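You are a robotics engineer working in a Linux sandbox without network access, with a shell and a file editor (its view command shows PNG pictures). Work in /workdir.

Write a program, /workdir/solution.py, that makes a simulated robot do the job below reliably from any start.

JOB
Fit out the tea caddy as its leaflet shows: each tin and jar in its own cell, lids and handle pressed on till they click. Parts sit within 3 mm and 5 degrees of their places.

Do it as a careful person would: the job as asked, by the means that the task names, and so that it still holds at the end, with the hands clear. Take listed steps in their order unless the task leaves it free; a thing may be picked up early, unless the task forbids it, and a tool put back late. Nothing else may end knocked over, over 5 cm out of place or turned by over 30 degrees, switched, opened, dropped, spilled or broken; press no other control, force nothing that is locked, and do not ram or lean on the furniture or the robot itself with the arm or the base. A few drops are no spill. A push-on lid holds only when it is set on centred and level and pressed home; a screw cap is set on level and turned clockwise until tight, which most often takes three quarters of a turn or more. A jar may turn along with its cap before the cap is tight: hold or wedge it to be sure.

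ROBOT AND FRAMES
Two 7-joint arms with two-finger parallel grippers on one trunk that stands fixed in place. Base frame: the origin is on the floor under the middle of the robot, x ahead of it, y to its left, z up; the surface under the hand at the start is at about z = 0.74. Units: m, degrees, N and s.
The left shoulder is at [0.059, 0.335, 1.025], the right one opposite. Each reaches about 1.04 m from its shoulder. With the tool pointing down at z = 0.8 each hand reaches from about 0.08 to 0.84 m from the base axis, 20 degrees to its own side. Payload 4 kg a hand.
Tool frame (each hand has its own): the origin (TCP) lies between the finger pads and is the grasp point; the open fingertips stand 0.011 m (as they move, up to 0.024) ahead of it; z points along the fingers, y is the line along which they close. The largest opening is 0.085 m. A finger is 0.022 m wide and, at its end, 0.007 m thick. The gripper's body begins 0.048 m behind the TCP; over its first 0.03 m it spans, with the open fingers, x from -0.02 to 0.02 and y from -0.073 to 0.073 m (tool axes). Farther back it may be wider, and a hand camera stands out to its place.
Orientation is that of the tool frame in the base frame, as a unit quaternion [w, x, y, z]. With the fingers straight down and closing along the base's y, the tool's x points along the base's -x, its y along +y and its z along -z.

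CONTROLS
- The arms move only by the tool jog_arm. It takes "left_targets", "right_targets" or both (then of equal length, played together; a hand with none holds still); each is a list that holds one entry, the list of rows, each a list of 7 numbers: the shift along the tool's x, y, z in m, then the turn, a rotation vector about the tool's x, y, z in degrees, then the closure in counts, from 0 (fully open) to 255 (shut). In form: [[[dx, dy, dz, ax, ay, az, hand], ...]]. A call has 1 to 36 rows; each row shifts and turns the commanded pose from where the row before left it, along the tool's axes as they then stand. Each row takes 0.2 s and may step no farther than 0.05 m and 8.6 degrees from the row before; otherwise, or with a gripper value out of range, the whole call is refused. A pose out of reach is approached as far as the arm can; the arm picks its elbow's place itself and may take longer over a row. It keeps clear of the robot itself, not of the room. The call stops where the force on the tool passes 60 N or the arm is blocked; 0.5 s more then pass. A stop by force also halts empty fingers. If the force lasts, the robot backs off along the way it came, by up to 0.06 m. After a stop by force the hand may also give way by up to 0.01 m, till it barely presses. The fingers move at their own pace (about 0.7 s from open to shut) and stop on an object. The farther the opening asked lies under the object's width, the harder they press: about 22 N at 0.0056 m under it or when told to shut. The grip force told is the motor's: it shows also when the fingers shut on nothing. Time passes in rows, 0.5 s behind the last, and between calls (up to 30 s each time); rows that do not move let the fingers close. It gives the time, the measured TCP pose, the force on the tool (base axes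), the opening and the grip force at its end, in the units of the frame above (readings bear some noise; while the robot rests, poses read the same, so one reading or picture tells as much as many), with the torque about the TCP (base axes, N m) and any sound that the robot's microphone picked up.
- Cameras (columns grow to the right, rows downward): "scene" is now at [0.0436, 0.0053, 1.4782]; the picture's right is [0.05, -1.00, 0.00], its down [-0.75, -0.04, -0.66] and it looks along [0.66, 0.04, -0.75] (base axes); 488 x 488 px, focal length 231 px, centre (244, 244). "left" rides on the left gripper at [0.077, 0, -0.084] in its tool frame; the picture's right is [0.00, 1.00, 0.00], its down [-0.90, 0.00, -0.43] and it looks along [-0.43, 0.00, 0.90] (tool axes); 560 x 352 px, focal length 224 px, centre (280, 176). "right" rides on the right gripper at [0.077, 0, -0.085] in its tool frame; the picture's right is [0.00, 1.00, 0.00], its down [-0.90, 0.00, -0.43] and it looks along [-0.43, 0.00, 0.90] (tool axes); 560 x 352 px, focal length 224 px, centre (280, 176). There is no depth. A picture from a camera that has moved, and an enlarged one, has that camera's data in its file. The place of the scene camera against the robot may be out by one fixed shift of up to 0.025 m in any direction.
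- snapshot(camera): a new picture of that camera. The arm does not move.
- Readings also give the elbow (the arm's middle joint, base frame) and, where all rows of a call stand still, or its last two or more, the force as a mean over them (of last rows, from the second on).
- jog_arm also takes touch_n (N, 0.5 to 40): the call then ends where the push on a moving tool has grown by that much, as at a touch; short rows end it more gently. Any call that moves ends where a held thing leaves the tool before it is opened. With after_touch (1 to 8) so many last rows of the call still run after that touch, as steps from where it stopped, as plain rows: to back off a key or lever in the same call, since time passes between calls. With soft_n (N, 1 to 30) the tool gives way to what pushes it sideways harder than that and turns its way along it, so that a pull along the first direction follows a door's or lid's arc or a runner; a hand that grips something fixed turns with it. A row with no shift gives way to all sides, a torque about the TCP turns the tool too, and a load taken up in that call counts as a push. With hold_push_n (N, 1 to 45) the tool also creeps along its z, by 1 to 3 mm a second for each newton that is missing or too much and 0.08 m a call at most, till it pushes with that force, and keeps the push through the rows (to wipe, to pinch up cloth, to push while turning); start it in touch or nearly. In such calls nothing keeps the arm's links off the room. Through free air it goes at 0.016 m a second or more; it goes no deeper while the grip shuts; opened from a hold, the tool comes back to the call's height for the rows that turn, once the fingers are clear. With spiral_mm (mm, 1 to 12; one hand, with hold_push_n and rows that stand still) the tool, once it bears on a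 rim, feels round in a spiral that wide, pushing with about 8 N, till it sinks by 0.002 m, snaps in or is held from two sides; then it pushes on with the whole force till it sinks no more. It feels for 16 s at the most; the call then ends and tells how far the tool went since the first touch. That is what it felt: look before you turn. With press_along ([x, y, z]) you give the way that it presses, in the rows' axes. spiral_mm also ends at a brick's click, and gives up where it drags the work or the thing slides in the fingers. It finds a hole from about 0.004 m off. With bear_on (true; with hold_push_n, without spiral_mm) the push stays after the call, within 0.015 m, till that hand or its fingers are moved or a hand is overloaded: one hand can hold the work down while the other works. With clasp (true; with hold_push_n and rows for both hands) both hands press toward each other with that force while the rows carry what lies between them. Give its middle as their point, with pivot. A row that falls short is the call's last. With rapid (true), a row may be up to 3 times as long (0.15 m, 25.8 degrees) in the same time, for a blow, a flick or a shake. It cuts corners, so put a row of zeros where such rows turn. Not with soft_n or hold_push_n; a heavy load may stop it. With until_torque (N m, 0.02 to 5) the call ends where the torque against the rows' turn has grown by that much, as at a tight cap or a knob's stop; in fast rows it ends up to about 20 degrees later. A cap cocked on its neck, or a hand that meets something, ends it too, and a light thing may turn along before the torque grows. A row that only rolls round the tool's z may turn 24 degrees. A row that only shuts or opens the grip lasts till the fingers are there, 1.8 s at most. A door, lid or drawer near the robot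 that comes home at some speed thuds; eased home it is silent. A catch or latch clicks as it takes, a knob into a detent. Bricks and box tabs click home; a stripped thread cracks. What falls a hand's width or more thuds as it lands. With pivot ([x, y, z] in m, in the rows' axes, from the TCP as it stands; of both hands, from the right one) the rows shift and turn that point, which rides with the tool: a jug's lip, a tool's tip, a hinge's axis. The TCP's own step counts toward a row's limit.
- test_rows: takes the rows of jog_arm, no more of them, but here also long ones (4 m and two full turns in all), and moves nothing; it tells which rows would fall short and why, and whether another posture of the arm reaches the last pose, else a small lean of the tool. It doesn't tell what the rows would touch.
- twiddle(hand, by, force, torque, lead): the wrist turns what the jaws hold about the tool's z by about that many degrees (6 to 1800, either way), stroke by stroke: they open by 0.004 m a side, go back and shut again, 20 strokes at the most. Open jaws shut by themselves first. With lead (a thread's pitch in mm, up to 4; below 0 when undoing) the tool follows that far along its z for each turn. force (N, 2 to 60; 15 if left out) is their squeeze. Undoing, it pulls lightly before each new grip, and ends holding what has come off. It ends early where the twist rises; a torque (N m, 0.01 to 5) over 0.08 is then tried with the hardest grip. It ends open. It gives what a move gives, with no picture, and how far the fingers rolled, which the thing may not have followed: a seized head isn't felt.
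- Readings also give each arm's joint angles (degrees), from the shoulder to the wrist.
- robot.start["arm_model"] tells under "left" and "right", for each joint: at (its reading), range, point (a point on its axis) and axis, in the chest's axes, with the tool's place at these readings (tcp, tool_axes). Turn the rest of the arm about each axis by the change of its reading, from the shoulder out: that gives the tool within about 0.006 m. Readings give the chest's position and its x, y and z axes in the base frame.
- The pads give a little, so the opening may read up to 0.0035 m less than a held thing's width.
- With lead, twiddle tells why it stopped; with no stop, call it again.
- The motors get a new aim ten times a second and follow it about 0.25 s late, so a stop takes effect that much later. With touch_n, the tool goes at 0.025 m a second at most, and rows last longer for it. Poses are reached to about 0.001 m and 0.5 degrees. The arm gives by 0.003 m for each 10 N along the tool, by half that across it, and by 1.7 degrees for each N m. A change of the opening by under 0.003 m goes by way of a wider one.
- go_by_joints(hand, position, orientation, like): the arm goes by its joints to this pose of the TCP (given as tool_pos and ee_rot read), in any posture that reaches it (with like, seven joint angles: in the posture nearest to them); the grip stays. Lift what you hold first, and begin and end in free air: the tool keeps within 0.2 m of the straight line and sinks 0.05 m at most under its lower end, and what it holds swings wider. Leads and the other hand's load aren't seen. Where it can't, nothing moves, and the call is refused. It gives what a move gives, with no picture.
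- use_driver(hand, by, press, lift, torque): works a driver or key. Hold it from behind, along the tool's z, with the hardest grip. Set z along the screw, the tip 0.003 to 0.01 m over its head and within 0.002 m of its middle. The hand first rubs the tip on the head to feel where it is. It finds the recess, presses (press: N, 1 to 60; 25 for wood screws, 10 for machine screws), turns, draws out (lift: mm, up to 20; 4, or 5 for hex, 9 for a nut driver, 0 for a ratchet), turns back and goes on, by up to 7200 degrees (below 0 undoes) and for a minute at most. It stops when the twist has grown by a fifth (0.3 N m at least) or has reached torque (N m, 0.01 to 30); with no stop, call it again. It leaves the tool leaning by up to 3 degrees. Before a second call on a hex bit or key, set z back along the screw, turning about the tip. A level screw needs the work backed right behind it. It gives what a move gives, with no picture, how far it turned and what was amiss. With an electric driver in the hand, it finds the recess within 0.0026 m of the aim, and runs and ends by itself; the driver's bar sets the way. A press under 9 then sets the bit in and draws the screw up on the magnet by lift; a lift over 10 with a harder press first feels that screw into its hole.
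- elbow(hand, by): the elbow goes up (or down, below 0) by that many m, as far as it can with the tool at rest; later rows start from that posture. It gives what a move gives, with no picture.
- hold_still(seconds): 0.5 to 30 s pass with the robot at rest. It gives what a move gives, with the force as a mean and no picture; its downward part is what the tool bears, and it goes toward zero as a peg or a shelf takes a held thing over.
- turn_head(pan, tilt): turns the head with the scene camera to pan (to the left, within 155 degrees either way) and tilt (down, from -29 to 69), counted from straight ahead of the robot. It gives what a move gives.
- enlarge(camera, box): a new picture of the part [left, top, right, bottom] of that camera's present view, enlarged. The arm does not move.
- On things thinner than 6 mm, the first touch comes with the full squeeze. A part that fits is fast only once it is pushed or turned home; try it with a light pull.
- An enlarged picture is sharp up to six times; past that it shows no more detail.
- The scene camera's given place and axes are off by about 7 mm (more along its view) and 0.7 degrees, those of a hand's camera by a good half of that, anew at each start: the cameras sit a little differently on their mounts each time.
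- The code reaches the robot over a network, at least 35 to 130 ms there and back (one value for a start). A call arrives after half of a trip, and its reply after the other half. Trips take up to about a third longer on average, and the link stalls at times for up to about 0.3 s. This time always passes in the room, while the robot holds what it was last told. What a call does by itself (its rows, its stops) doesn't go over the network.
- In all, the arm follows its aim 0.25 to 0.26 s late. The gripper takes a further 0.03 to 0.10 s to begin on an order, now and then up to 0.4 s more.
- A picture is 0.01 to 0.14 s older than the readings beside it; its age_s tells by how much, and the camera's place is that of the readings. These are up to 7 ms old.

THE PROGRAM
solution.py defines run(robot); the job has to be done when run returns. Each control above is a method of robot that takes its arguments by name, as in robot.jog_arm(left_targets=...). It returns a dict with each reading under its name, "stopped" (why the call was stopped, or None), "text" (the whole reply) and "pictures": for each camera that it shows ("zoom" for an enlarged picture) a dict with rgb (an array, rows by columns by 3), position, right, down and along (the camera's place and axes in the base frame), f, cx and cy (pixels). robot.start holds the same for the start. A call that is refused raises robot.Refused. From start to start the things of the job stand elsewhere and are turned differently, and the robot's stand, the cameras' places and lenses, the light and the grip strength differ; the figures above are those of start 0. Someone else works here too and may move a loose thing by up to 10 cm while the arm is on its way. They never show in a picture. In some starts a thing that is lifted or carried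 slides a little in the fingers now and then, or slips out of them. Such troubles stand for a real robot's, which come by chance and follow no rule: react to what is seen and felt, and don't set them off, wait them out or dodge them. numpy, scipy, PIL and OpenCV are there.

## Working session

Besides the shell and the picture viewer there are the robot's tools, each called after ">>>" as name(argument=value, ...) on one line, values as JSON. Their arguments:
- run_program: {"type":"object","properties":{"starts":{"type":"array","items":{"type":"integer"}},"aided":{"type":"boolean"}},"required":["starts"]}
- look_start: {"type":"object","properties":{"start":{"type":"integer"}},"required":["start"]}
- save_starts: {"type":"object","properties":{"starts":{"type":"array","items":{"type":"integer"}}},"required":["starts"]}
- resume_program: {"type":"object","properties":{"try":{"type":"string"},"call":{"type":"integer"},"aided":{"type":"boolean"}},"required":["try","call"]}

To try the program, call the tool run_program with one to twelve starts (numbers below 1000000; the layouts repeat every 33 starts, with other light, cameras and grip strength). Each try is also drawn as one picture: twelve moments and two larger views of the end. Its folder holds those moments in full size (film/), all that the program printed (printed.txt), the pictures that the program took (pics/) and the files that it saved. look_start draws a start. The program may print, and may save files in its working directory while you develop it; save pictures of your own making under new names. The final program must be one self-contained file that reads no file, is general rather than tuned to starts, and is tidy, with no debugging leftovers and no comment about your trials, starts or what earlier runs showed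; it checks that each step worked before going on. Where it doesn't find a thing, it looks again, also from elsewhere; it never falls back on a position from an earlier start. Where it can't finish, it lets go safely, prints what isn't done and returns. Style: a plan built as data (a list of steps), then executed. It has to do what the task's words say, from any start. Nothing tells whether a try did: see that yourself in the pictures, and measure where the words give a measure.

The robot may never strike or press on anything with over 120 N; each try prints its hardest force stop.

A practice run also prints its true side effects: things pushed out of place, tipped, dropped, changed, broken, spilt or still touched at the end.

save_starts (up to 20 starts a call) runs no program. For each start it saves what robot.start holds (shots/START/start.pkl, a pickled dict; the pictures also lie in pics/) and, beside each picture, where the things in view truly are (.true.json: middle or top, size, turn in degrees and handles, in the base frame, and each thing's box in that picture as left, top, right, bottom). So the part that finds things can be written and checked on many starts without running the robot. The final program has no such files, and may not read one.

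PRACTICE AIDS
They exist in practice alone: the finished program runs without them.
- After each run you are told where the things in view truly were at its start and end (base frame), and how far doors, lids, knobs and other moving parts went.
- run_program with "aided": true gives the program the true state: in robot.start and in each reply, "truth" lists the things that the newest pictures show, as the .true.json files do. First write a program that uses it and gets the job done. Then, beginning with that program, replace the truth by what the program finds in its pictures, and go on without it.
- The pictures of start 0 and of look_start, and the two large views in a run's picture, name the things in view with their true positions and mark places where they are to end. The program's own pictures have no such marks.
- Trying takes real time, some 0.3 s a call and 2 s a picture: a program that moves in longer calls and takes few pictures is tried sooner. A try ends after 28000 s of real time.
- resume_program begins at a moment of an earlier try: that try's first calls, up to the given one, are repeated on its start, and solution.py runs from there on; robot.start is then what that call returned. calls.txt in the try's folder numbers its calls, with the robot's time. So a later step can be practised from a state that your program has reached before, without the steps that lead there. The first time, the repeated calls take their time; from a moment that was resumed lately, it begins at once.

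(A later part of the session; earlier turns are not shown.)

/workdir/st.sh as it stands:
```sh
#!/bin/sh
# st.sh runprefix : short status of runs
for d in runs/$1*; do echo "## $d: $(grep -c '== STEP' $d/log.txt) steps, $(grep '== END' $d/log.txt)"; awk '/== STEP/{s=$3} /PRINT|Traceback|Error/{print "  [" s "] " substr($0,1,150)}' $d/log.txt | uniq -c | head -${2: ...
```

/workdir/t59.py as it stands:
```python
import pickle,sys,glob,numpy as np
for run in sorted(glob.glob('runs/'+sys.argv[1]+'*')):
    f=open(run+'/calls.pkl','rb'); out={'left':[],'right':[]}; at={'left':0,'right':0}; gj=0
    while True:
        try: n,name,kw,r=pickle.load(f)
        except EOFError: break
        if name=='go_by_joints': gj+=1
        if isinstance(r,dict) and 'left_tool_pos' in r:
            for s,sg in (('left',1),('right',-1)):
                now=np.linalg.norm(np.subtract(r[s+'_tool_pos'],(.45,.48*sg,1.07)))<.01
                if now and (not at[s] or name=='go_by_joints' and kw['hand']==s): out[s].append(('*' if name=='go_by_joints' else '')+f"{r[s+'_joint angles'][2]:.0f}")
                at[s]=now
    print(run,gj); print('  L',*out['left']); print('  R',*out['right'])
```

>>> run_program(starts=[127,128,129,130,131,132,133,134,135,136])

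```text
start 127: the program ran to its end; ended at 1037 s after 856 calls; force stops 0; side effects: none; picture: runs/030_start127/film.png
truly, at the start (base frame, m): tea caddy middle [0.57, 0.054, 0.761], turned -19.0 degrees; short divider middle [0.605, 0.47, 0.766], turned 0.0 degrees; short divider middle [0.605, 0.41, 0.766], turned 0.0 degrees; short divider middle [0.605, 0.35, 0.766], turned 0.0 degrees; long divider middle [0.699, 0.41, 0.766], turned -90.0 degrees; black tea tin middle [0.932, -0.198, 0.782], turned -150.0 degrees; green tea tin middle [0.848, -0.231, 0.782], turned 65.0 degrees; mint tea tin middle [0.654, -0.448, 0.782], turned 97.0 degrees; lemon tea tin middle [0.72, -0.184, 0.787], turned -90.0 degrees; coffee jar middle [0.813, -0.402, 0.776], turned -68.0 degrees; cocoa jar middle [0.648, -0.257, 0.781], turned -123.0 degrees; sugar jar middle [0.397, -0.228, 0.776], turned 38.0 degrees; honey jar middle [0.721, -0.119, 0.781], turned -4.0 degrees; tin lid middle [0.636, -0.11, 0.753], turned -50.0 degrees; tin lid middle [0.397, -0.137, 0.748], turned 158.0 degrees; tin lid middle [0.56, -0.256, 0.753], turned 90.0 degrees
truly, at the end (base frame, m): tea caddy middle [0.57, 0.054, 0.761], turned -19.0 degrees; short divider middle [0.626, 0.035, 0.77], turned -109.0 degrees; short divider middle [0.57, 0.054, 0.77], turned -109.0 degrees; short divider middle [0.514, 0.073, 0.77], turned -109.0 degrees; long divider middle [0.57, 0.054, 0.77], turned -19.0 degrees; black tea tin middle [0.497, 0.111, 0.792], turned -168.0 degrees; green tea tin middle [0.551, 0.091, 0.792], turned 46.0 degrees; mint tea tin middle [0.607, 0.073, 0.792], turned 116.0 degrees; lemon tea tin middle [0.665, 0.053, 0.792], turned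 -132.0 degrees; coffee jar middle [0.478, 0.055, 0.786], turned 7.0 degrees; cocoa jar middle [0.533, 0.035, 0.786], turned -22.0 degrees; sugar jar middle [0.589, 0.017, 0.786], turned 34.0 degrees; honey jar middle [0.645, -0.002, 0.786], turned 8.0 degrees; tin lid middle [0.497, 0.111, 0.83], turned 165.0 degrees; tin lid middle [0.551, 0.091, 0.83], turned -160.0 degrees; tin lid middle [0.607, 0.073, 0.83], turned 72.0 degrees

start 128: the program ran to its end; ended at 829 s after 681 calls; force stops 0; side effects: none; picture: runs/030_start128/film.png
truly, at the start (base frame, m): tea caddy middle [0.58, 0.095, 0.761], turned -90.0 degrees; short divider middle [0.605, 0.47, 0.766], turned 0.0 degrees; short divider middle [0.605, 0.41, 0.766], turned 0.0 degrees; short divider middle [0.605, 0.35, 0.766], turned 0.0 degrees; long divider middle [0.699, 0.41, 0.766], turned -90.0 degrees; black tea tin middle [0.825, -0.296, 0.782], turned 141.0 degrees; green tea tin middle [0.633, -0.172, 0.787], turned 98.0 degrees; mint tea tin middle [0.713, -0.111, 0.787], turned -111.0 degrees; lemon tea tin middle [0.711, -0.204, 0.787], turned 1.0 degrees; coffee jar middle [0.6, -0.446, 0.776], turned 133.0 degrees; cocoa jar middle [0.448, 0.126, 0.776], turned -155.0 degrees; sugar jar middle [0.858, -0.201, 0.776], turned -5.0 degrees; honey jar middle [0.602, -0.322, 0.781], turned -174.0 degrees; tin lid middle [0.706, 0.073, 0.748], turned -113.0 degrees; tin lid middle [0.716, -0.01, 0.748], turned 156.0 degrees; tin lid middle [0.555, -0.106, 0.753], turned -17.0 degrees
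truly, at the end (base frame, m): tea caddy middle [0.58, 0.095, 0.761], turned -90.0 degrees; short divider middle [0.581, 0.036, 0.77], turned 0.0 degrees; short divider middle [0.581, 0.095, 0.77], turned 0.0 degrees; short divider middle [0.58, 0.154, 0.77], turned 0.0 degrees; long divider middle [0.581, 0.095, 0.77], turned -90.0 degrees; black tea tin middle [0.609, 0.184, 0.792], turned -175.0 degrees; green tea tin middle [0.609, 0.124, 0.792], turned 166.0 degrees; mint tea tin middle [0.609, 0.065, 0.792], turned -66.0 degrees; lemon tea tin middle [0.611, 0.007, 0.792], turned 62.0 degrees; coffee jar middle [0.551, 0.183, 0.786], turned -152.0 degrees; cocoa jar middle [0.551, 0.125, 0.786], turned -170.0 degrees; sugar jar middle [0.551, 0.066, 0.786], turned -67.0 degrees; honey jar middle [0.55, 0.006, 0.786], turned -129.0 degrees; tin lid middle [0.609, 0.184, 0.83], turned -144.0 degrees; tin lid middle [0.609, 0.124, 0.83], turned -158.0 degrees; tin lid middle [0.609, 0.065, 0.83], turned -17.0 degrees

start 129: the program ran to its end; ended at 832 s after 687 calls; force stops 0; side effects: none; picture: runs/030_start129/film.png
truly, at the start (base frame, m): tea caddy middle [0.591, 0.203, 0.761], turned 171.0 degrees; short divider middle [0.605, 0.52, 0.766], turned 0.0 degrees; short divider middle [0.605, 0.46, 0.766], turned 0.0 degrees; short divider middle [0.605, 0.4, 0.766], turned 0.0 degrees; long divider middle [0.699, 0.46, 0.766], turned -90.0 degrees; black tea tin middle [0.605, -0.203, 0.787], turned 62.0 degrees; green tea tin middle [0.406, -0.147, 0.782], turned -94.0 degrees; mint tea tin middle [0.465, -0.349, 0.782], turned 82.0 degrees; lemon tea tin middle [0.79, -0.271, 0.782], turned -94.0 degrees; coffee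 jar middle [0.68, -0.288, 0.781], turned 73.0 degrees; cocoa jar middle [0.789, -0.171, 0.776], turned 142.0 degrees; sugar jar middle [0.673, -0.095, 0.781], turned 131.0 degrees; honey jar middle [0.634, -0.394, 0.776], turned 161.0 degrees; tin lid middle [0.612, 0.037, 0.748], turned -35.0 degrees; tin lid middle [0.727, -0.371, 0.748], turned 164.0 degrees; tin lid middle [0.426, -0.004, 0.748], turned -134.0 degrees
truly, at the end (base frame, m): tea caddy middle [0.591, 0.203, 0.761], turned 171.0 degrees; short divider middle [0.532, 0.213, 0.77], turned -100.0 degrees; short divider middle [0.59, 0.203, 0.77], turned -100.0 degrees; short divider middle [0.648, 0.193, 0.77], turned -100.0 degrees; long divider middle [0.59, 0.203, 0.77], turned 171.0 degrees; black tea tin middle [0.671, 0.159, 0.792], turned 74.0 degrees; green tea tin middle [0.614, 0.168, 0.792], turned -43.0 degrees; mint tea tin middle [0.556, 0.178, 0.792], turned 179.0 degrees; lemon tea tin middle [0.497, 0.188, 0.792], turned -74.0 degrees; coffee jar middle [0.682, 0.218, 0.786], turned 49.0 degrees; cocoa jar middle [0.625, 0.227, 0.786], turned 118.0 degrees; sugar jar middle [0.566, 0.237, 0.786], turned 107.0 degrees; honey jar middle [0.508, 0.247, 0.786], turned 168.0 degrees; tin lid middle [0.671, 0.159, 0.83], turned -19.0 degrees; tin lid middle [0.497, 0.188, 0.83], turned -114.0 degrees; tin lid middle [0.614, 0.168, 0.83], turned -97.0 degrees

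start 130: the program ran to its end; ended at 1025 s after 786 calls; force stops 0; side effects: none; picture: runs/030_start130/film.png
truly, at the start (base frame, m): tea caddy middle [0.525, 0.135, 0.761], turned 175.0 degrees; short divider middle [0.605, 0.47, 0.766], turned 0.0 degrees; short divider middle [0.605, 0.41, 0.766], turned 0.0 degrees; short divider middle [0.605, 0.35, 0.766], turned 0.0 degrees; long divider middle [0.699, 0.41, 0.766], turned -90.0 degrees; black tea tin middle [0.455, -0.278, 0.782], turned 111.0 degrees; green tea tin middle [0.64, -0.112, 0.787], turned -51.0 degrees; mint tea tin middle [0.72, -0.328, 0.787], turned -90.0 degrees; lemon tea tin middle [0.716, -0.211, 0.787], turned -178.0 degrees; coffee jar middle [0.621, -0.004, 0.776], turned 160.0 degrees; cocoa jar middle [0.828, -0.16, 0.776], turned 2.0 degrees; sugar jar middle [0.923, -0.265, 0.776], turned -112.0 degrees; honey jar middle [0.702, -0.008, 0.776], turned 57.0 degrees; tin lid middle [0.643, -0.243, 0.753], turned 160.0 degrees; tin lid middle [0.842, -0.248, 0.748], turned 165.0 degrees; tin lid middle [0.497, 0.002, 0.748], turned 129.0 degrees
truly, at the end (base frame, m): tea caddy middle [0.526, 0.135, 0.761], turned 175.0 degrees; short divider middle [0.467, 0.141, 0.77], turned -95.0 degrees; short divider middle [0.526, 0.135, 0.77], turned -95.0 degrees; short divider middle [0.585, 0.129, 0.77], turned -95.0 degrees; long divider middle [0.526, 0.134, 0.77], turned -5.0 degrees; black tea tin middle [0.611, 0.097, 0.792], turned 149.0 degrees; green tea tin middle [0.552, 0.103, 0.792], turned -57.0 degrees; mint tea tin middle [0.493, 0.109, 0.792], turned -81.0 degrees; lemon tea tin middle [0.434, 0.113, 0.792], turned -158.0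 degrees; coffee jar middle [0.617, 0.157, 0.786], turned 109.0 degrees; cocoa jar middle [0.558, 0.162, 0.786], turned 85.0 degrees; sugar jar middle [0.498, 0.166, 0.786], turned -134.0 degrees; honey jar middle [0.44, 0.174, 0.786], turned -24.0 degrees; tin lid middle [0.552, 0.103, 0.83], turned 139.0 degrees; tin lid middle [0.493, 0.109, 0.83], turned 144.0 degrees; tin lid middle [0.611, 0.097, 0.83], turned -176.0 degrees

start 131: the program ran to its end; ended at 791 s after 659 calls; force stops 0; side effects: none; picture: runs/030_start131/film.png
truly, at the start (base frame, m): tea caddy middle [0.558, 0.161, 0.761], turned -167.0 degrees; short divider middle [0.605, 0.52, 0.766], turned 0.0 degrees; short divider middle [0.605, 0.46, 0.766], turned 0.0 degrees; short divider middle [0.605, 0.4, 0.766], turned 0.0 degrees; long divider middle [0.699, 0.46, 0.766], turned -90.0 degrees; black tea tin middle [0.452, 0.015, 0.782], turned -129.0 degrees; green tea tin middle [0.563, -0.101, 0.787], turned 125.0 degrees; mint tea tin middle [0.788, -0.384, 0.782], turned 61.0 degrees; lemon tea tin middle [0.556, -0.243, 0.787], turned 171.0 degrees; coffee jar middle [0.727, -0.235, 0.781], turned 104.0 degrees; cocoa jar middle [0.56, 0.022, 0.776], turned -179.0 degrees; sugar jar middle [0.711, 0.014, 0.776], turned 114.0 degrees; honey jar middle [0.653, -0.141, 0.781], turned 143.0 degrees; tin lid middle [0.368, -0.035, 0.748], turned -112.0 degrees; tin lid middle [0.834, -0.149, 0.748], turned 50.0 degrees; tin lid middle [0.528, -0.379, 0.748], turned 134.0 degrees
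truly, at the end (base frame, m): tea caddy middle [0.559, 0.161, 0.761], turned -167.0 degrees; short divider middle [0.501, 0.147, 0.77], turned -77.0 degrees; short divider middle [0.559, 0.161, 0.77], turned -77.0 degrees; short divider middle [0.616, 0.174, 0.77], turned -77.0 degrees; long divider middle [0.559, 0.161, 0.77], turned -167.0 degrees; black tea tin middle [0.651, 0.152, 0.792], turned -102.0 degrees; green tea tin middle [0.593, 0.138, 0.792], turned 156.0 degrees; mint tea tin middle [0.535, 0.125, 0.792], turned 102.0 degrees; lemon tea tin middle [0.478, 0.113, 0.792], turned -175.0 degrees; coffee jar middle [0.638, 0.211, 0.786], turned 57.0 degrees; cocoa jar middle [0.581, 0.195, 0.786], turned -92.0 degrees; sugar jar middle [0.524, 0.183, 0.786], turned 21.0 degrees; honey jar middle [0.465, 0.17, 0.786], turned -174.0 degrees; tin lid middle [0.651, 0.152, 0.83], turned -56.0 degrees; tin lid middle [0.535, 0.125, 0.83], turned 30.0 degrees; tin lid middle [0.478, 0.113, 0.83], turned 147.0 degrees

start 132: the program ran to its end; ended at 893 s after 740 calls; force stops 0; side effects: none; picture: runs/030_start132/film.png
truly, at the start (base frame, m): tea caddy middle [0.468, 0.113, 0.761], turned -170.0 degrees; short divider middle [0.605, 0.47, 0.766], turned 0.0 degrees; short divider middle [0.605, 0.41, 0.766], turned 0.0 degrees; short divider middle [0.605, 0.35, 0.766], turned 0.0 degrees; long divider middle [0.699, 0.41, 0.766], turned -90.0 degrees; black tea tin middle [0.644, -0.305, 0.787], turned -26.0 degrees; green tea tin middle [0.425, -0.082, 0.782], turned -51.0 degrees; mint tea tin middle [0.691, -0.447, 0.782], turned 108.0 degrees; lemon tea tin middle [0.919, -0.172, 0.782], turned 112.0 degrees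; coffee jar middle [0.546, -0.156, 0.781], turned 118.0 degrees; cocoa jar middle [0.789, -0.376, 0.776], turned 76.0 degrees; sugar jar middle [0.65, -0.173, 0.781], turned 21.0 degrees; honey jar middle [0.838, -0.284, 0.776], turned -118.0 degrees; tin lid middle [0.446, -0.188, 0.748], turned -102.0 degrees; tin lid middle [0.682, -0.004, 0.748], turned 134.0 degrees; tin lid middle [0.56, -0.256, 0.753], turned 90.0 degrees
truly, at the end (base frame, m): tea caddy middle [0.468, 0.113, 0.761], turned -171.0 degrees; short divider middle [0.41, 0.103, 0.77], turned -81.0 degrees; short divider middle [0.468, 0.113, 0.77], turned -81.0 degrees; short divider middle [0.526, 0.122, 0.77], turned -81.0 degrees; long divider middle [0.468, 0.112, 0.77], turned 9.0 degrees; black tea tin middle [0.561, 0.098, 0.792], turned 12.0 degrees; green tea tin middle [0.502, 0.089, 0.792], turned -14.0 degrees; mint tea tin middle [0.443, 0.079, 0.792], turned 148.0 degrees; lemon tea tin middle [0.387, 0.068, 0.792], turned 90.0 degrees; coffee jar middle [0.552, 0.156, 0.786], turned 97.0 degrees; cocoa jar middle [0.493, 0.147, 0.786], turned 40.0 degrees; sugar jar middle [0.435, 0.138, 0.786], turned 61.0 degrees; honey jar middle [0.377, 0.128, 0.786], turned -169.0 degrees; tin lid middle [0.502, 0.089, 0.83], turned -33.0 degrees; tin lid middle [0.561, 0.098, 0.83], turned 113.0 degrees; tin lid middle [0.443, 0.079, 0.83], turned 129.0 degrees

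start 133: the program ran to its end; ended at 953 s after 787 calls; force stops 0; side effects: none; picture: runs/030_start133/film.png
truly, at the start (base frame, m): tea caddy middle [0.511, 0.063, 0.761], turned 161.0 degrees; short divider middle [0.605, 0.42, 0.766], turned 0.0 degrees; short divider middle [0.605, 0.36, 0.766], turned 0.0 degrees; short divider middle [0.605, 0.3, 0.766], turned 0.0 degrees; long divider middle [0.699, 0.36, 0.766], turned -90.0 degrees; black tea tin middle [0.719, -0.162, 0.787], turned 171.0 degrees; green tea tin middle [0.869, -0.434, 0.782], turned -85.0 degrees; mint tea tin middle [0.719, -0.086, 0.782], turned -8.0 degrees; lemon tea tin middle [0.72, -0.234, 0.787], turned -90.0 degrees; coffee jar middle [0.831, -0.231, 0.776], turned 175.0 degrees; cocoa jar middle [0.722, 0.001, 0.776], turned -81.0 degrees; sugar jar middle [0.441, -0.181, 0.776], turned -150.0 degrees; honey jar middle [0.58, -0.256, 0.781], turned -171.0 degrees; tin lid middle [0.364, -0.189, 0.748], turned -4.0 degrees; tin lid middle [0.679, -0.473, 0.748], turned -38.0 degrees; tin lid middle [0.57, -0.163, 0.753], turned -108.0 degrees
truly, at the end (base frame, m): tea caddy middle [0.511, 0.063, 0.761], turned 161.0 degrees; short divider middle [0.456, 0.081, 0.77], turned -109.0 degrees; short divider middle [0.511, 0.062, 0.77], turned -109.0 degrees; short divider middle [0.567, 0.043, 0.77], turned -109.0 degrees; long divider middle [0.511, 0.062, 0.77], turned -19.0 degrees; black tea tin middle [0.585, 0.007, 0.792], turned 154.0 degrees; green tea tin middle [0.529, 0.025, 0.792], turned -89.0 degrees; mint tea tin middle [0.474, 0.044, 0.792], turned -12.0 degrees; lemon tea tin middle [0.418, 0.062, 0.792], turned -108.0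 degrees; coffee jar middle [0.604, 0.062, 0.786], turned -129.0 degrees; cocoa jar middle [0.548, 0.082, 0.786], turned -115.0 degrees; sugar jar middle [0.493, 0.1, 0.786], turned -64.0 degrees; honey jar middle [0.437, 0.119, 0.786], turned -160.0 degrees; tin lid middle [0.529, 0.025, 0.83], turned 7.0 degrees; tin lid middle [0.418, 0.062, 0.83], turned -28.0 degrees; tin lid middle [0.585, 0.007, 0.83], turned -125.0 degrees

start 134: the program ran to its end; ended at 817 s after 669 calls; force stops 0; side effects: none; picture: runs/030_start134/film.png
truly, at the start (base frame, m): tea caddy middle [0.455, 0.067, 0.761], turned 6.0 degrees; short divider middle [0.605, 0.47, 0.766], turned 0.0 degrees; short divider middle [0.605, 0.41, 0.766], turned 0.0 degrees; short divider middle [0.605, 0.35, 0.766], turned 0.0 degrees; long divider middle [0.699, 0.41, 0.766], turned -90.0 degrees; black tea tin middle [0.72, -0.291, 0.787], turned 117.0 degrees; green tea tin middle [0.901, -0.31, 0.782], turned 6.0 degrees; mint tea tin middle [0.361, -0.119, 0.782], turned -116.0 degrees; lemon tea tin middle [0.697, 0.081, 0.782], turned -86.0 degrees; coffee jar middle [0.64, -0.328, 0.781], turned -90.0 degrees; cocoa jar middle [0.624, -0.255, 0.781], turned -167.0 degrees; sugar jar middle [0.716, -0.119, 0.781], turned 13.0 degrees; honey jar middle [0.883, -0.221, 0.776], turned 5.0 degrees; tin lid middle [0.466, -0.232, 0.748], turned -77.0 degrees; tin lid middle [0.449, -0.107, 0.748], turned 71.0 degrees; tin lid middle [0.815, -0.377, 0.748], turned -57.0 degrees
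truly, at the end (base frame, m): tea caddy middle [0.455, 0.067, 0.761], turned 6.0 degrees; short divider middle [0.515, 0.072, 0.77], turned -84.0 degrees; short divider middle [0.455, 0.066, 0.77], turned -84.0 degrees; short divider middle [0.397, 0.06, 0.77], turned -84.0 degrees; long divider middle [0.455, 0.067, 0.77], turned 6.0 degrees; black tea tin middle [0.365, 0.087, 0.792], turned 165.0 degrees; green tea tin middle [0.422, 0.093, 0.792], turned 27.0 degrees; mint tea tin middle [0.48, 0.099, 0.792], turned -65.0 degrees; lemon tea tin middle [0.54, 0.105, 0.792], turned -83.0 degrees; coffee jar middle [0.37, 0.029, 0.786], turned 1.0 degrees; cocoa jar middle [0.43, 0.035, 0.786], turned -42.0 degrees; sugar jar middle [0.488, 0.041, 0.786], turned -42.0 degrees; honey jar middle [0.547, 0.045, 0.786], turned 131.0 degrees; tin lid middle [0.422, 0.093, 0.83], turned -41.0 degrees; tin lid middle [0.365, 0.087, 0.83], turned 117.0 degrees; tin lid middle [0.54, 0.105, 0.83], turned -50.0 degrees

start 135: the program ran to its end; ended at 856 s after 691 calls; force stops 0; side effects: none; picture: runs/030_start135/film.png
truly, at the start (base frame, m): tea caddy middle [0.471, 0.142, 0.761], turned 175.0 degrees; short divider middle [0.605, 0.47, 0.766], turned 0.0 degrees; short divider middle [0.605, 0.41, 0.766], turned 0.0 degrees; short divider middle [0.605, 0.35, 0.766], turned 0.0 degrees; long divider middle [0.699, 0.41, 0.766], turned -90.0 degrees; black tea tin middle [0.844, -0.188, 0.782], turned 125.0 degrees; green tea tin middle [0.677, 0.08, 0.782], turned 39.0 degrees; mint tea tin middle [0.72, -0.328, 0.787], turned -90.0 degrees; lemon tea tin middle [0.72, -0.184, 0.787], turned -90.0 degrees; coffee jar middle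 [0.65, -0.266, 0.781], turned -107.0 degrees; cocoa jar middle [0.89, -0.279, 0.776], turned -24.0 degrees; sugar jar middle [0.369, -0.214, 0.776], turned -111.0 degrees; honey jar middle [0.809, -0.306, 0.776], turned -107.0 degrees; tin lid middle [0.565, -0.01, 0.748], turned -43.0 degrees; tin lid middle [0.663, -0.442, 0.748], turned -172.0 degrees; tin lid middle [0.412, -0.088, 0.748], turned 136.0 degrees
truly, at the end (base frame, m): tea caddy middle [0.471, 0.142, 0.761], turned 175.0 degrees; short divider middle [0.412, 0.148, 0.77], turned -95.0 degrees; short divider middle [0.47, 0.142, 0.77], turned -95.0 degrees; short divider middle [0.53, 0.136, 0.77], turned -95.0 degrees; long divider middle [0.471, 0.142, 0.77], turned -5.0 degrees; black tea tin middle [0.555, 0.105, 0.792], turned -179.0 degrees; green tea tin middle [0.496, 0.11, 0.792], turned 35.0 degrees; mint tea tin middle [0.439, 0.114, 0.792], turned -80.0 degrees; lemon tea tin middle [0.379, 0.12, 0.792], turned -97.0 degrees; coffee jar middle [0.562, 0.162, 0.786], turned -52.0 degrees; cocoa jar middle [0.502, 0.169, 0.786], turned -75.0 degrees; sugar jar middle [0.444, 0.173, 0.786], turned -11.0 degrees; honey jar middle [0.385, 0.18, 0.786], turned -158.0 degrees; tin lid middle [0.555, 0.105, 0.83], turned -18.0 degrees; tin lid middle [0.379, 0.12, 0.83], turned -166.0 degrees; tin lid middle [0.496, 0.11, 0.83], turned 176.0 degrees

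start 136: the program ran to its end; ended at 843 s after 697 calls; force stops 0; side effects: none; picture: runs/030_start136/film.png
truly, at the start (base frame, m): tea caddy middle [0.529, 0.122, 0.761], turned 18.0 degrees; short divider middle [0.605, 0.47, 0.766], turned 0.0 degrees; short divider middle [0.605, 0.41, 0.766], turned 0.0 degrees; short divider middle [0.605, 0.35, 0.766], turned 0.0 degrees; long divider middle [0.699, 0.41, 0.766], turned -90.0 degrees; black tea tin middle [0.386, -0.203, 0.782], turned 47.0 degrees; green tea tin middle [0.72, -0.112, 0.787], turned -90.0 degrees; mint tea tin middle [0.847, -0.372, 0.782], turned 112.0 degrees; lemon tea tin middle [0.724, -0.446, 0.782], turned -98.0 degrees; coffee jar middle [0.834, -0.218, 0.776], turned -2.0 degrees; cocoa jar middle [0.642, -0.447, 0.776], turned -70.0 degrees; sugar jar middle [0.64, -0.177, 0.781], turned -18.0 degrees; honey jar middle [0.636, -0.329, 0.781], turned 42.0 degrees; tin lid middle [0.446, -0.115, 0.748], turned -113.0 degrees; tin lid middle [0.419, -0.302, 0.748], turned -99.0 degrees; tin lid middle [0.561, -0.125, 0.753], turned 110.0 degrees
truly, at the end (base frame, m): tea caddy middle [0.529, 0.122, 0.761], turned 18.0 degrees; short divider middle [0.586, 0.14, 0.77], turned -72.0 degrees; short divider middle [0.53, 0.122, 0.77], turned -72.0 degrees; short divider middle [0.473, 0.104, 0.77], turned -72.0 degrees; long divider middle [0.53, 0.121, 0.77], turned 18.0 degrees; black tea tin middle [0.437, 0.124, 0.792], turned 79.0 degrees; green tea tin middle [0.491, 0.141, 0.792], turned -73.0 degrees; mint tea tin middle [0.547, 0.16, 0.792], turned 149.0 degrees; lemon tea tin middle [0.604, 0.178, 0.792], turned -67.0 degrees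; coffee jar middle [0.454, 0.066, 0.786], turned 91.0 degrees; cocoa jar middle [0.511, 0.086, 0.786], turned -82.0 degrees; sugar jar middle [0.567, 0.103, 0.786], turned 30.0 degrees; honey jar middle [0.623, 0.121, 0.786], turned 74.0 degrees; tin lid middle [0.437, 0.124, 0.83], turned -52.0 degrees; tin lid middle [0.604, 0.178, 0.83], turned -23.0 degrees; tin lid middle [0.491, 0.141, 0.83], turned 95.0 degrees
```

```bash
cd /workdir; ./st.sh 030 14; cat off.py; python off.py <<'E'
127 570 54 -19 497 111 551 91 607 73 665 53 478 55 533 35 589 17 645 -2
128 580 95 -90 609 184 609 124 609 65 611 7 551 183 551 125 551 66 550 6
129 591 203 171 671 159 614 168 556 178 497 188 682 218 625 227 566 237 508 247
130 526 135 175 611 97 552 103 493 109 434 113 617 157 558 162 498 166 440 174
131 559 161 -167 651 152 593 138 535 125 478 113 638 211 581 195 524 183 465 170
132 468 113 -171 561 98 502 89 443 79 387 68 552 156 493 147 435 138 377 128
133 511 63 161 585 7 529 25 474 44 418 62 604 62 548 82 493 100 437 119
134 455 67 6 365 87 422 93 480 99 540 105 370 29 430 35 488 41 547 45
135 471 142 175 555 105 496 110 439 114 379 120 562 162 502 169 444 173 385 180
136 529 122 18 437 124 491 141 547 160 604 178 454 66 511 86 567 103 623 121
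E
python t59.py 030; for d in runs/030*; do echo $d $(grep -c "PRESS lid True" $d/log.txt) $(grep "PRESS handle" $d/log.txt | tail -1) $(grep -c pop $d/log.txt); done
```

```text
## runs/030_start127: 24 steps, == END 856 1037.3 cpu 118 real 1248 MB 271
      1   [3] PRINT long divider: the fingers did not close on the long divider
      2   [5] PRINT the green tea does not sit well and is set in again
      1   [8] PRINT the black tea does not sit well and is set in again
      1   [4] PRINT the black tea does not sit well and is set in again
      1   [9] PRINT the green tea does not sit well and is set in again
      1   [11] PRINT the mint tea does not sit well and is set in again
      1   [16] PRINT The caddy is fitted out.
## runs/030_start128: 18 steps, == END 681 828.8 cpu 81 real 1043 MB 235
      1   [15] PRINT the lemon tea does not sit well and is set in again
      1   [16] PRINT The caddy is fitted out.
## runs/030_start129: 19 steps, == END 687 831.5 cpu 80 real 1065 MB 237
      1   [9] PRINT the green tea does not sit well and is set in again
      1   [10] PRINT the mint tea does not sit well and is set in again
      1   [16] PRINT The caddy is fitted out.
## runs/030_start130: 22 steps, == END 786 1025.0 cpu 117 real 1249 MB 284
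      1   [4] PRINT black tea: the black tea is not as it was
      1   [7] PRINT lemon tea: the lemon tea slipped out of the hand
      1   [7] PRINT the lemon tea does not sit well and is set in again
      2   [13] PRINT cocoa: the cocoa can't be set down in this hold
      1   [16] PRINT The caddy is fitted out.
## runs/030_start131: 19 steps, == END 659 790.6 cpu 84 real 1004 MB 242
      1   [4] PRINT black tea: the black tea is not as it was
      1   [11] PRINT the lemon tea does not sit well and is set in again
      1   [16] PRINT The caddy is fitted out.
## runs/030_start132: 21 steps, == END 740 892.8 cpu 80 real 1087 MB 238
      1   [8] PRINT the black tea does not sit well and is set in again
      1   [9] PRINT the green tea does not sit well and is set in again
      1   [11] PRINT the lemon tea does not sit well and is set in again
      1   [15] PRINT the mint tea does not sit well and is set in again
      1   [16] PRINT The caddy is fitted out.
## runs/030_start133: 22 steps, == END 787 952.8 cpu 105 real 1210 MB 274
      1   [6] PRINT the green tea does not sit well and is set in again
      1   [8] PRINT lid on the black tea: the lid is not as it was
      1   [10] PRINT the mint tea does not sit well and is set in again
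      1   [6] PRINT the mint tea does not sit well and is set in again
      1   [11] PRINT the lemon tea does not sit well and is set in again
      1   [16] PRINT The caddy is fitted out.
## runs/030_start134: 19 steps, == END 669 817.0 cpu 82 real 1035 MB 244
      1   [5] PRINT green tea: the green tea is not as it was
      1   [15] PRINT the honey does not sit well and is set in again
      1   [16] PRINT The caddy is fitted out.
## runs/030_start135: 19 steps, == END 691 855.5 cpu 82 real 1090 MB 235
      1   [11] PRINT the lemon tea does not sit well and is set in again
      1   [7] PRINT the lemon tea does not sit well and is set in again
      1   [16] PRINT The caddy is fitted out.
## runs/030_start136: 20 steps, == END 697 842.8 cpu 81 real 1055 MB 242
      1   [8] PRINT the mint tea does not sit well and is set in again
      1   [9] PRINT the green tea does not sit well and is set in again
      1   [10] PRINT the green tea does not sit well and is set in again
      1   [16] PRINT The caddy is fitted out.
# off.py: stdin lines "start cx cy yaw  8 x (x y)" in mm -> offsets from cell middles (the caddy's yaw is rounded to 1 degree)
import sys,numpy as np
X=[-88.5,-29.5,29.5,88.5]; P=np.array([(x,29.5) for x in X]+[(x,-29.5) for x in X])
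for l in sys.stdin:
    v=list(map(float,l.split()))
    if not v: continue
    p=np.reshape(v[4:],(-1,2))-v[1:3]; a=np.radians(v[3]); R=np.array([[np.cos(a),-np.sin(a)],[np.sin(a),np.cos(a)]])
    e=np.linalg.norm(p@R-P,axis=1); print(int(v[0]),e.round(1),'max',e.max().round(1))
127 [1.1 0.9 0.9 1.7 1.3 0.9 0.9 1.2] max 1.7
128 [0.7 0.7 0.7 1.6 0.7 0.7 0.7 0.7] max 1.6
129 [3.  2.  1.3 2.  1.1 0.6 0.5 1. ] max 3.0
130 [1.1 0.8 1.3 1.3 0.4 0.2 1.5 1.9] max 1.9
131 [0.9 1.6 2.  1.5 1.5 1.4 0.4 1.1] max 2.0
132 [1.  0.6 0.5 2.7 1.2 0.5 0.9 1.1] max 2.7
133 [0.7 0.6 0.9 1.9 0.3 0.9 0.6 0.7] max 1.9
134 [1.1 0.6 1.3 0.6 0.6 1.3 0.6 2.1] max 2.1
135 [1.6 1.8 1.2 1.3 1.7 1.  1.  1. ] max 1.8
136 [1.8 0.8 1.3 0.6 0.6 1.5 0.8 0.8] max 1.8
runs/030_start127 1
  L 13 19 10 1 3 -6 -3 -3 -8 -6
  R 2 -3 41 51 *1 12 17 21 20
runs/030_start128 0
  L 16 21 9 10 12 2 2 10
  R 4 11 10 11 12 22 23 20 28
runs/030_start129 0
  L 13 19 12 8 18 19
  R -9 12 12 25 31 36
runs/030_start130 2
  L 16 21 16 11 11 12 13 16 18 19
  R -15 -10 -8 -8 45 *3 20 27 16 33 30
runs/030_start131 0
  L -17 -8 -14 -14 -9 -20 -15
  R 7 13 13 24 23 23 20
runs/030_start132 0
  L 22 26 17 15 17 11 16
  R 3 -3 -1 7 25 27 41 41
runs/030_start133 0
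  L 2 10 41 24 20 16 12 27 27
  R -12 -16 -33 -21 -18 2 0 11 20 23 23
runs/030_start134 0
  L 21 26 22 24 25
  R -3 -13 -12 -20 -16 -4 -2
runs/030_start135 0
  L -13 -4 5 7 7 7 11
  R -0 -7 -6 7 15 10 21 20
runs/030_start136 0
  L 19 23 15 12 13 17
  R 4 9 10 21 25 29 29
runs/030_start127 4 PRESS handle True [ 0.1 -0.1 -0.7] ['snap'] 0
runs/030_start128 4 PRESS handle True [ 0.7 0.7 -1.4] ['snap'] 0
runs/030_start129 4 PRESS handle True [ 1.7 -0.1 -1.7] ['snap'] 0
runs/030_start130 4 PRESS handle True [ 0.5 0.5 -1.2] ['snap'] 0
runs/030_start131 4 PRESS handle True [-0.3 0.6 -1.7] ['snap'] 0
runs/030_start132 4 PRESS handle True [-0.2 -0.2 -1.2] ['snap'] 0
runs/030_start133 4 PRESS handle True [ 0.1 0.2 -1.9] ['snap'] 0
runs/030_start134 4 PRESS handle True [ 1. 0.1 -4.2] ['snap'] 0
runs/030_start135 4 PRESS handle True [ 0.1 0.8 -0.8] ['snap'] 0
runs/030_start136 4 PRESS handle True [-0.2 -0. -1.9] ['snap'] 0
```

```bash
cd /workdir; ls runs/030_start129 | grep -v state; ls runs/030_start129/film; for s in 127 128 129 130 131 132 133 134 135 136; do grep OFF runs/030_start$s/log.txt | tail -2; done; python off.py <<'E'
129 591 203 170.5 671 159 614 168 556 178 497 188 682 218 625 227 566 237 508 247
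129 590.5 203 170.5 671 159 614 168 556 178 497 188 682 218 625 227 566 237 508 247
132 468 113 -170.5 561 98 502 89 443 79 387 68 552 156 493 147 435 138 377 128
E
grep "OFF\|M  black\|== STEP" runs/030_start129/log.txt | cut -c1-130 | tail -62
```

```text
calls.pkl
calls.txt
film
film.png
log.txt
pics
printed.txt
solution.py
00_0s.png
01_30s.png
02_93s.png
03_118s.png
04_150s.png
05_213s.png
06_265s.png
07_365s.png
08_455s.png
09_562s.png
10_775s.png
11_832s.png
   OFF lemon 0.6 black 1.1 green 0.7 mint  0.5 coffe 0.4 cocoa 0.3 sugar 0.3 honey 0.9
   OFF lemon 0.9 black 0.9 green 1.4 mint  0.9 coffe 0.4 cocoa 0.9 sugar 0.6 honey 0.2
   OFF black 0.1 green 0.5 mint  1.4 coffe 0.8 cocoa 0.9 sugar 0.3 honey 0.9 lemon 1.8
   OFF black 0.4 green 0.2 mint  0.7 coffe 0.8 cocoa 0.9 sugar 1.1 honey 0.6 lemon 1.9
   OFF black 1.5 lemon 1.5 green 0.9 mint  1.6 coffe 0.7 cocoa 0.6 sugar 0.4 honey 0.6
   OFF black 1.4 lemon 1.5 green 1.9 mint  1.7 coffe 0.8 cocoa 0.4 sugar 1.1 honey 1.0
   OFF black 0.7 green 0.5 mint  1.5 lemon 1.1 coffe 0.9 cocoa 0.7 sugar 1.8 honey 1.7
   OFF black 0.6 green 1.2 mint  1.5 lemon 1.1 coffe 0.3 cocoa 0.4 sugar 2.5 honey 1.2
   OFF black 1.0 green 0.9 mint  1.2 lemon 0.9 coffe 1.8 cocoa 0.8 sugar 0.4 honey 0.9
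   OFF black 1.3 green 1.6 mint  1.8 lemon 0.9 coffe 1.3 cocoa 0.8 sugar 0.3 honey 1.0
   OFF black 1.3 green 0.1 lemon 1.7 coffe 0.9 cocoa 0.7 sugar 0.5 honey 0.1 mint  1.5
   OFF black 0.9 green 1.0 lemon 1.7 coffe 0.9 cocoa 0.2 sugar 0.5 honey 0.1 mint  1.3
   OFF black 1.4 green 1.0 mint  0.4 lemon 0.7 coffe 0.5 cocoa 0.4 sugar 0.4 honey 0.7
   OFF black 1.7 green 1.7 mint  0.9 lemon 0.7 coffe 1.0 cocoa 1.3 sugar 0.8 honey 1.0
   OFF black 0.3 green 1.6 mint  1.0 lemon 1.0 coffe 0.9 cocoa 0.6 sugar 1.1 honey 1.5
   OFF black 0.7 green 1.5 mint  1.7 lemon 0.7 coffe 0.9 cocoa 0.6 sugar 0.4 honey 2.2
   OFF black 1.2 green 1.4 mint  0.2 lemon 1.3 coffe 0.9 cocoa 0.9 sugar 0.3 honey 1.8
   OFF black 0.8 green 2.2 mint  0.2 lemon 1.3 coffe 1.4 cocoa 1.0 sugar 1.1 honey 1.8
   OFF black 0.7 lemon 0.8 mint  0.6 green 1.4 coffe 1.5 cocoa 0.6 sugar 1.1 honey 0.9
   OFF black 1.1 lemon 1.0 mint  1.0 green 1.6 coffe 1.5 cocoa 0.4 sugar 1.0 honey 0.8
129 [2.4 1.6 1.3 1.9 1.3 0.2 0.8 0.7] max 2.4
129 [1.9 1.3 0.9 1.4 0.8 0.6 0.3 0.3] max 1.9
132 [1.  0.2 0.8 1.9 1.7 0.8 1.2 1.3] max 1.9
== STEP 0 short divider call 40 t 62.6 cpu 39
   OFF 
== STEP 1 short divider call 76 t 129.3 cpu 40
   OFF 
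== STEP 2 short divider call 110 t 164.4 cpu 42
   OFF 
== STEP 3 long divider call 146 t 204.7 cpu 45
   OFF 
== STEP 4 black tea call 206 t 288.7 cpu 56
   M  black tea True [0.83, 0.83] d [ 0.5 -1.  -0. ] [ 0.  0. -0.] 
   M  black tea True [0.94, 0.92] d [ 0.8  0.9 -0. ] [0. 0. 0.] 
   M  black tea True [0.78, 0.78] d [-0.   0.2  0. ] [-0. -0.  0.] 
   OFF black 0.2
== STEP 5 green tea call 237 t 323.0 cpu 57
   M  black tea True [0.83, 0.83] d [0. 0. 0.] [-0. -0. -0.] 
   OFF black 0.2 green 1.1
== STEP 6 mint tea call 270 t 358.6 cpu 58
   M  black tea None [] d [0. 0. 0.] [ 0.  0. -0.] 
   OFF black 0.2 green 0.9 mint  1.5
== STEP 7 lemon tea call 303 t 403.1 cpu 60
   M  black tea None [] d [0. 0. 0.] [-0. -0.  0.] 
   OFF black 0.2 green 0.8 mint  1.3 lemon 0.5
== STEP 8 lid call 333 t 436.8 cpu 61
   M  black tea True [0.95, 0.95] d [-0.4  0.2 -0. ] [ 0. -0. -0.] 
   M  black tea True [0.78, 0.77] d [-1.1 -0.7  0. ] [ 0.  0. -0.] 
   OFF black 1.6 green 1.2 mint  1.8 lemon 0.7
== STEP 9 lid call 367 t 475.6 cpu 63
   M  black tea True [0.76, 0.76] d [0. 0. 0.] [0. 0. 0.] 
   OFF black 1.5 mint  1.8 lemon 0.8
== STEP 5 green tea call 404 t 512.8 cpu 64
   M  black tea True [0.78, 0.78] d [-0.1 -0.   0. ] [0. 0. 0.] 
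   OFF black 1.6 mint  1.9 lemon 0.8 green 1.0
== STEP 10 lid call 425 t 532.5 cpu 65
   M  black tea True [0.91, 0.92] d [ 0.2 -0.   0. ] [-0.  0.  0.] 
   OFF black 1.5 lemon 0.8 green 0.9
== STEP 6 mint tea call 461 t 570.5 cpu 67
   M  black tea True [0.87, 0.89] d [0.2 0.2 0. ] [ 0.  0. -0.] 
   OFF black 1.2 lemon 0.8 green 0.9 mint  1.2
== STEP 11 lid call 482 t 589.9 cpu 67
   M  black tea None [] d [0. 0. 0.] [-0.  0. -0.] 
   OFF black 1.2 lemon 0.9 green 1.0 mint  0.4
== STEP 12 coffee call 515 t 627.2 cpu 69
   M  black tea True [0.89, 0.89] d [ 0.1 -0.   0. ] [ 0.  0. -0.] 
   OFF black 1.2 lemon 0.7 green 0.8 mint  1.1 coffe 0.7
== STEP 13 cocoa call 548 t 668.6 cpu 71
   M  black tea True [0.86, 0.87] d [ 0.  -0.1  0. ] [ 0.  0. -0.] 
   OFF black 1.2 lemon 0.7 green 0.9 mint  1.0 coffe 0.6 cocoa 0.5
== STEP 14 sugar call 578 t 701.5 cpu 72
   M  black tea True [0.9, 0.91] d [-0.3 -0.   0. ] [0. 0. 0.] 
   OFF black 1.5 lemon 1.5 green 0.9 mint  1.3 coffe 0.7 cocoa 0.6 sugar 0.4
== STEP 15 honey call 612 t 739.5 cpu 74
   M  black tea None [] d [0. 0. 0.] [-0. -0.  0.] 
   OFF black 1.5 lemon 1.5 green 0.9 mint  1.6 coffe 0.7 cocoa 0.6 sugar 0.4 honey 0.6
== STEP 16 handle call 648 t 781.6 cpu 76
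   M  black tea True [0.78, 0.78] d [ 0.  -0.1 -0. ] [0. 0. 0.] 
   OFF black 1.4 lemon 1.5 green 1.9 mint  1.7 coffe 0.8 cocoa 0.4 sugar 1.1 honey 1.0
```

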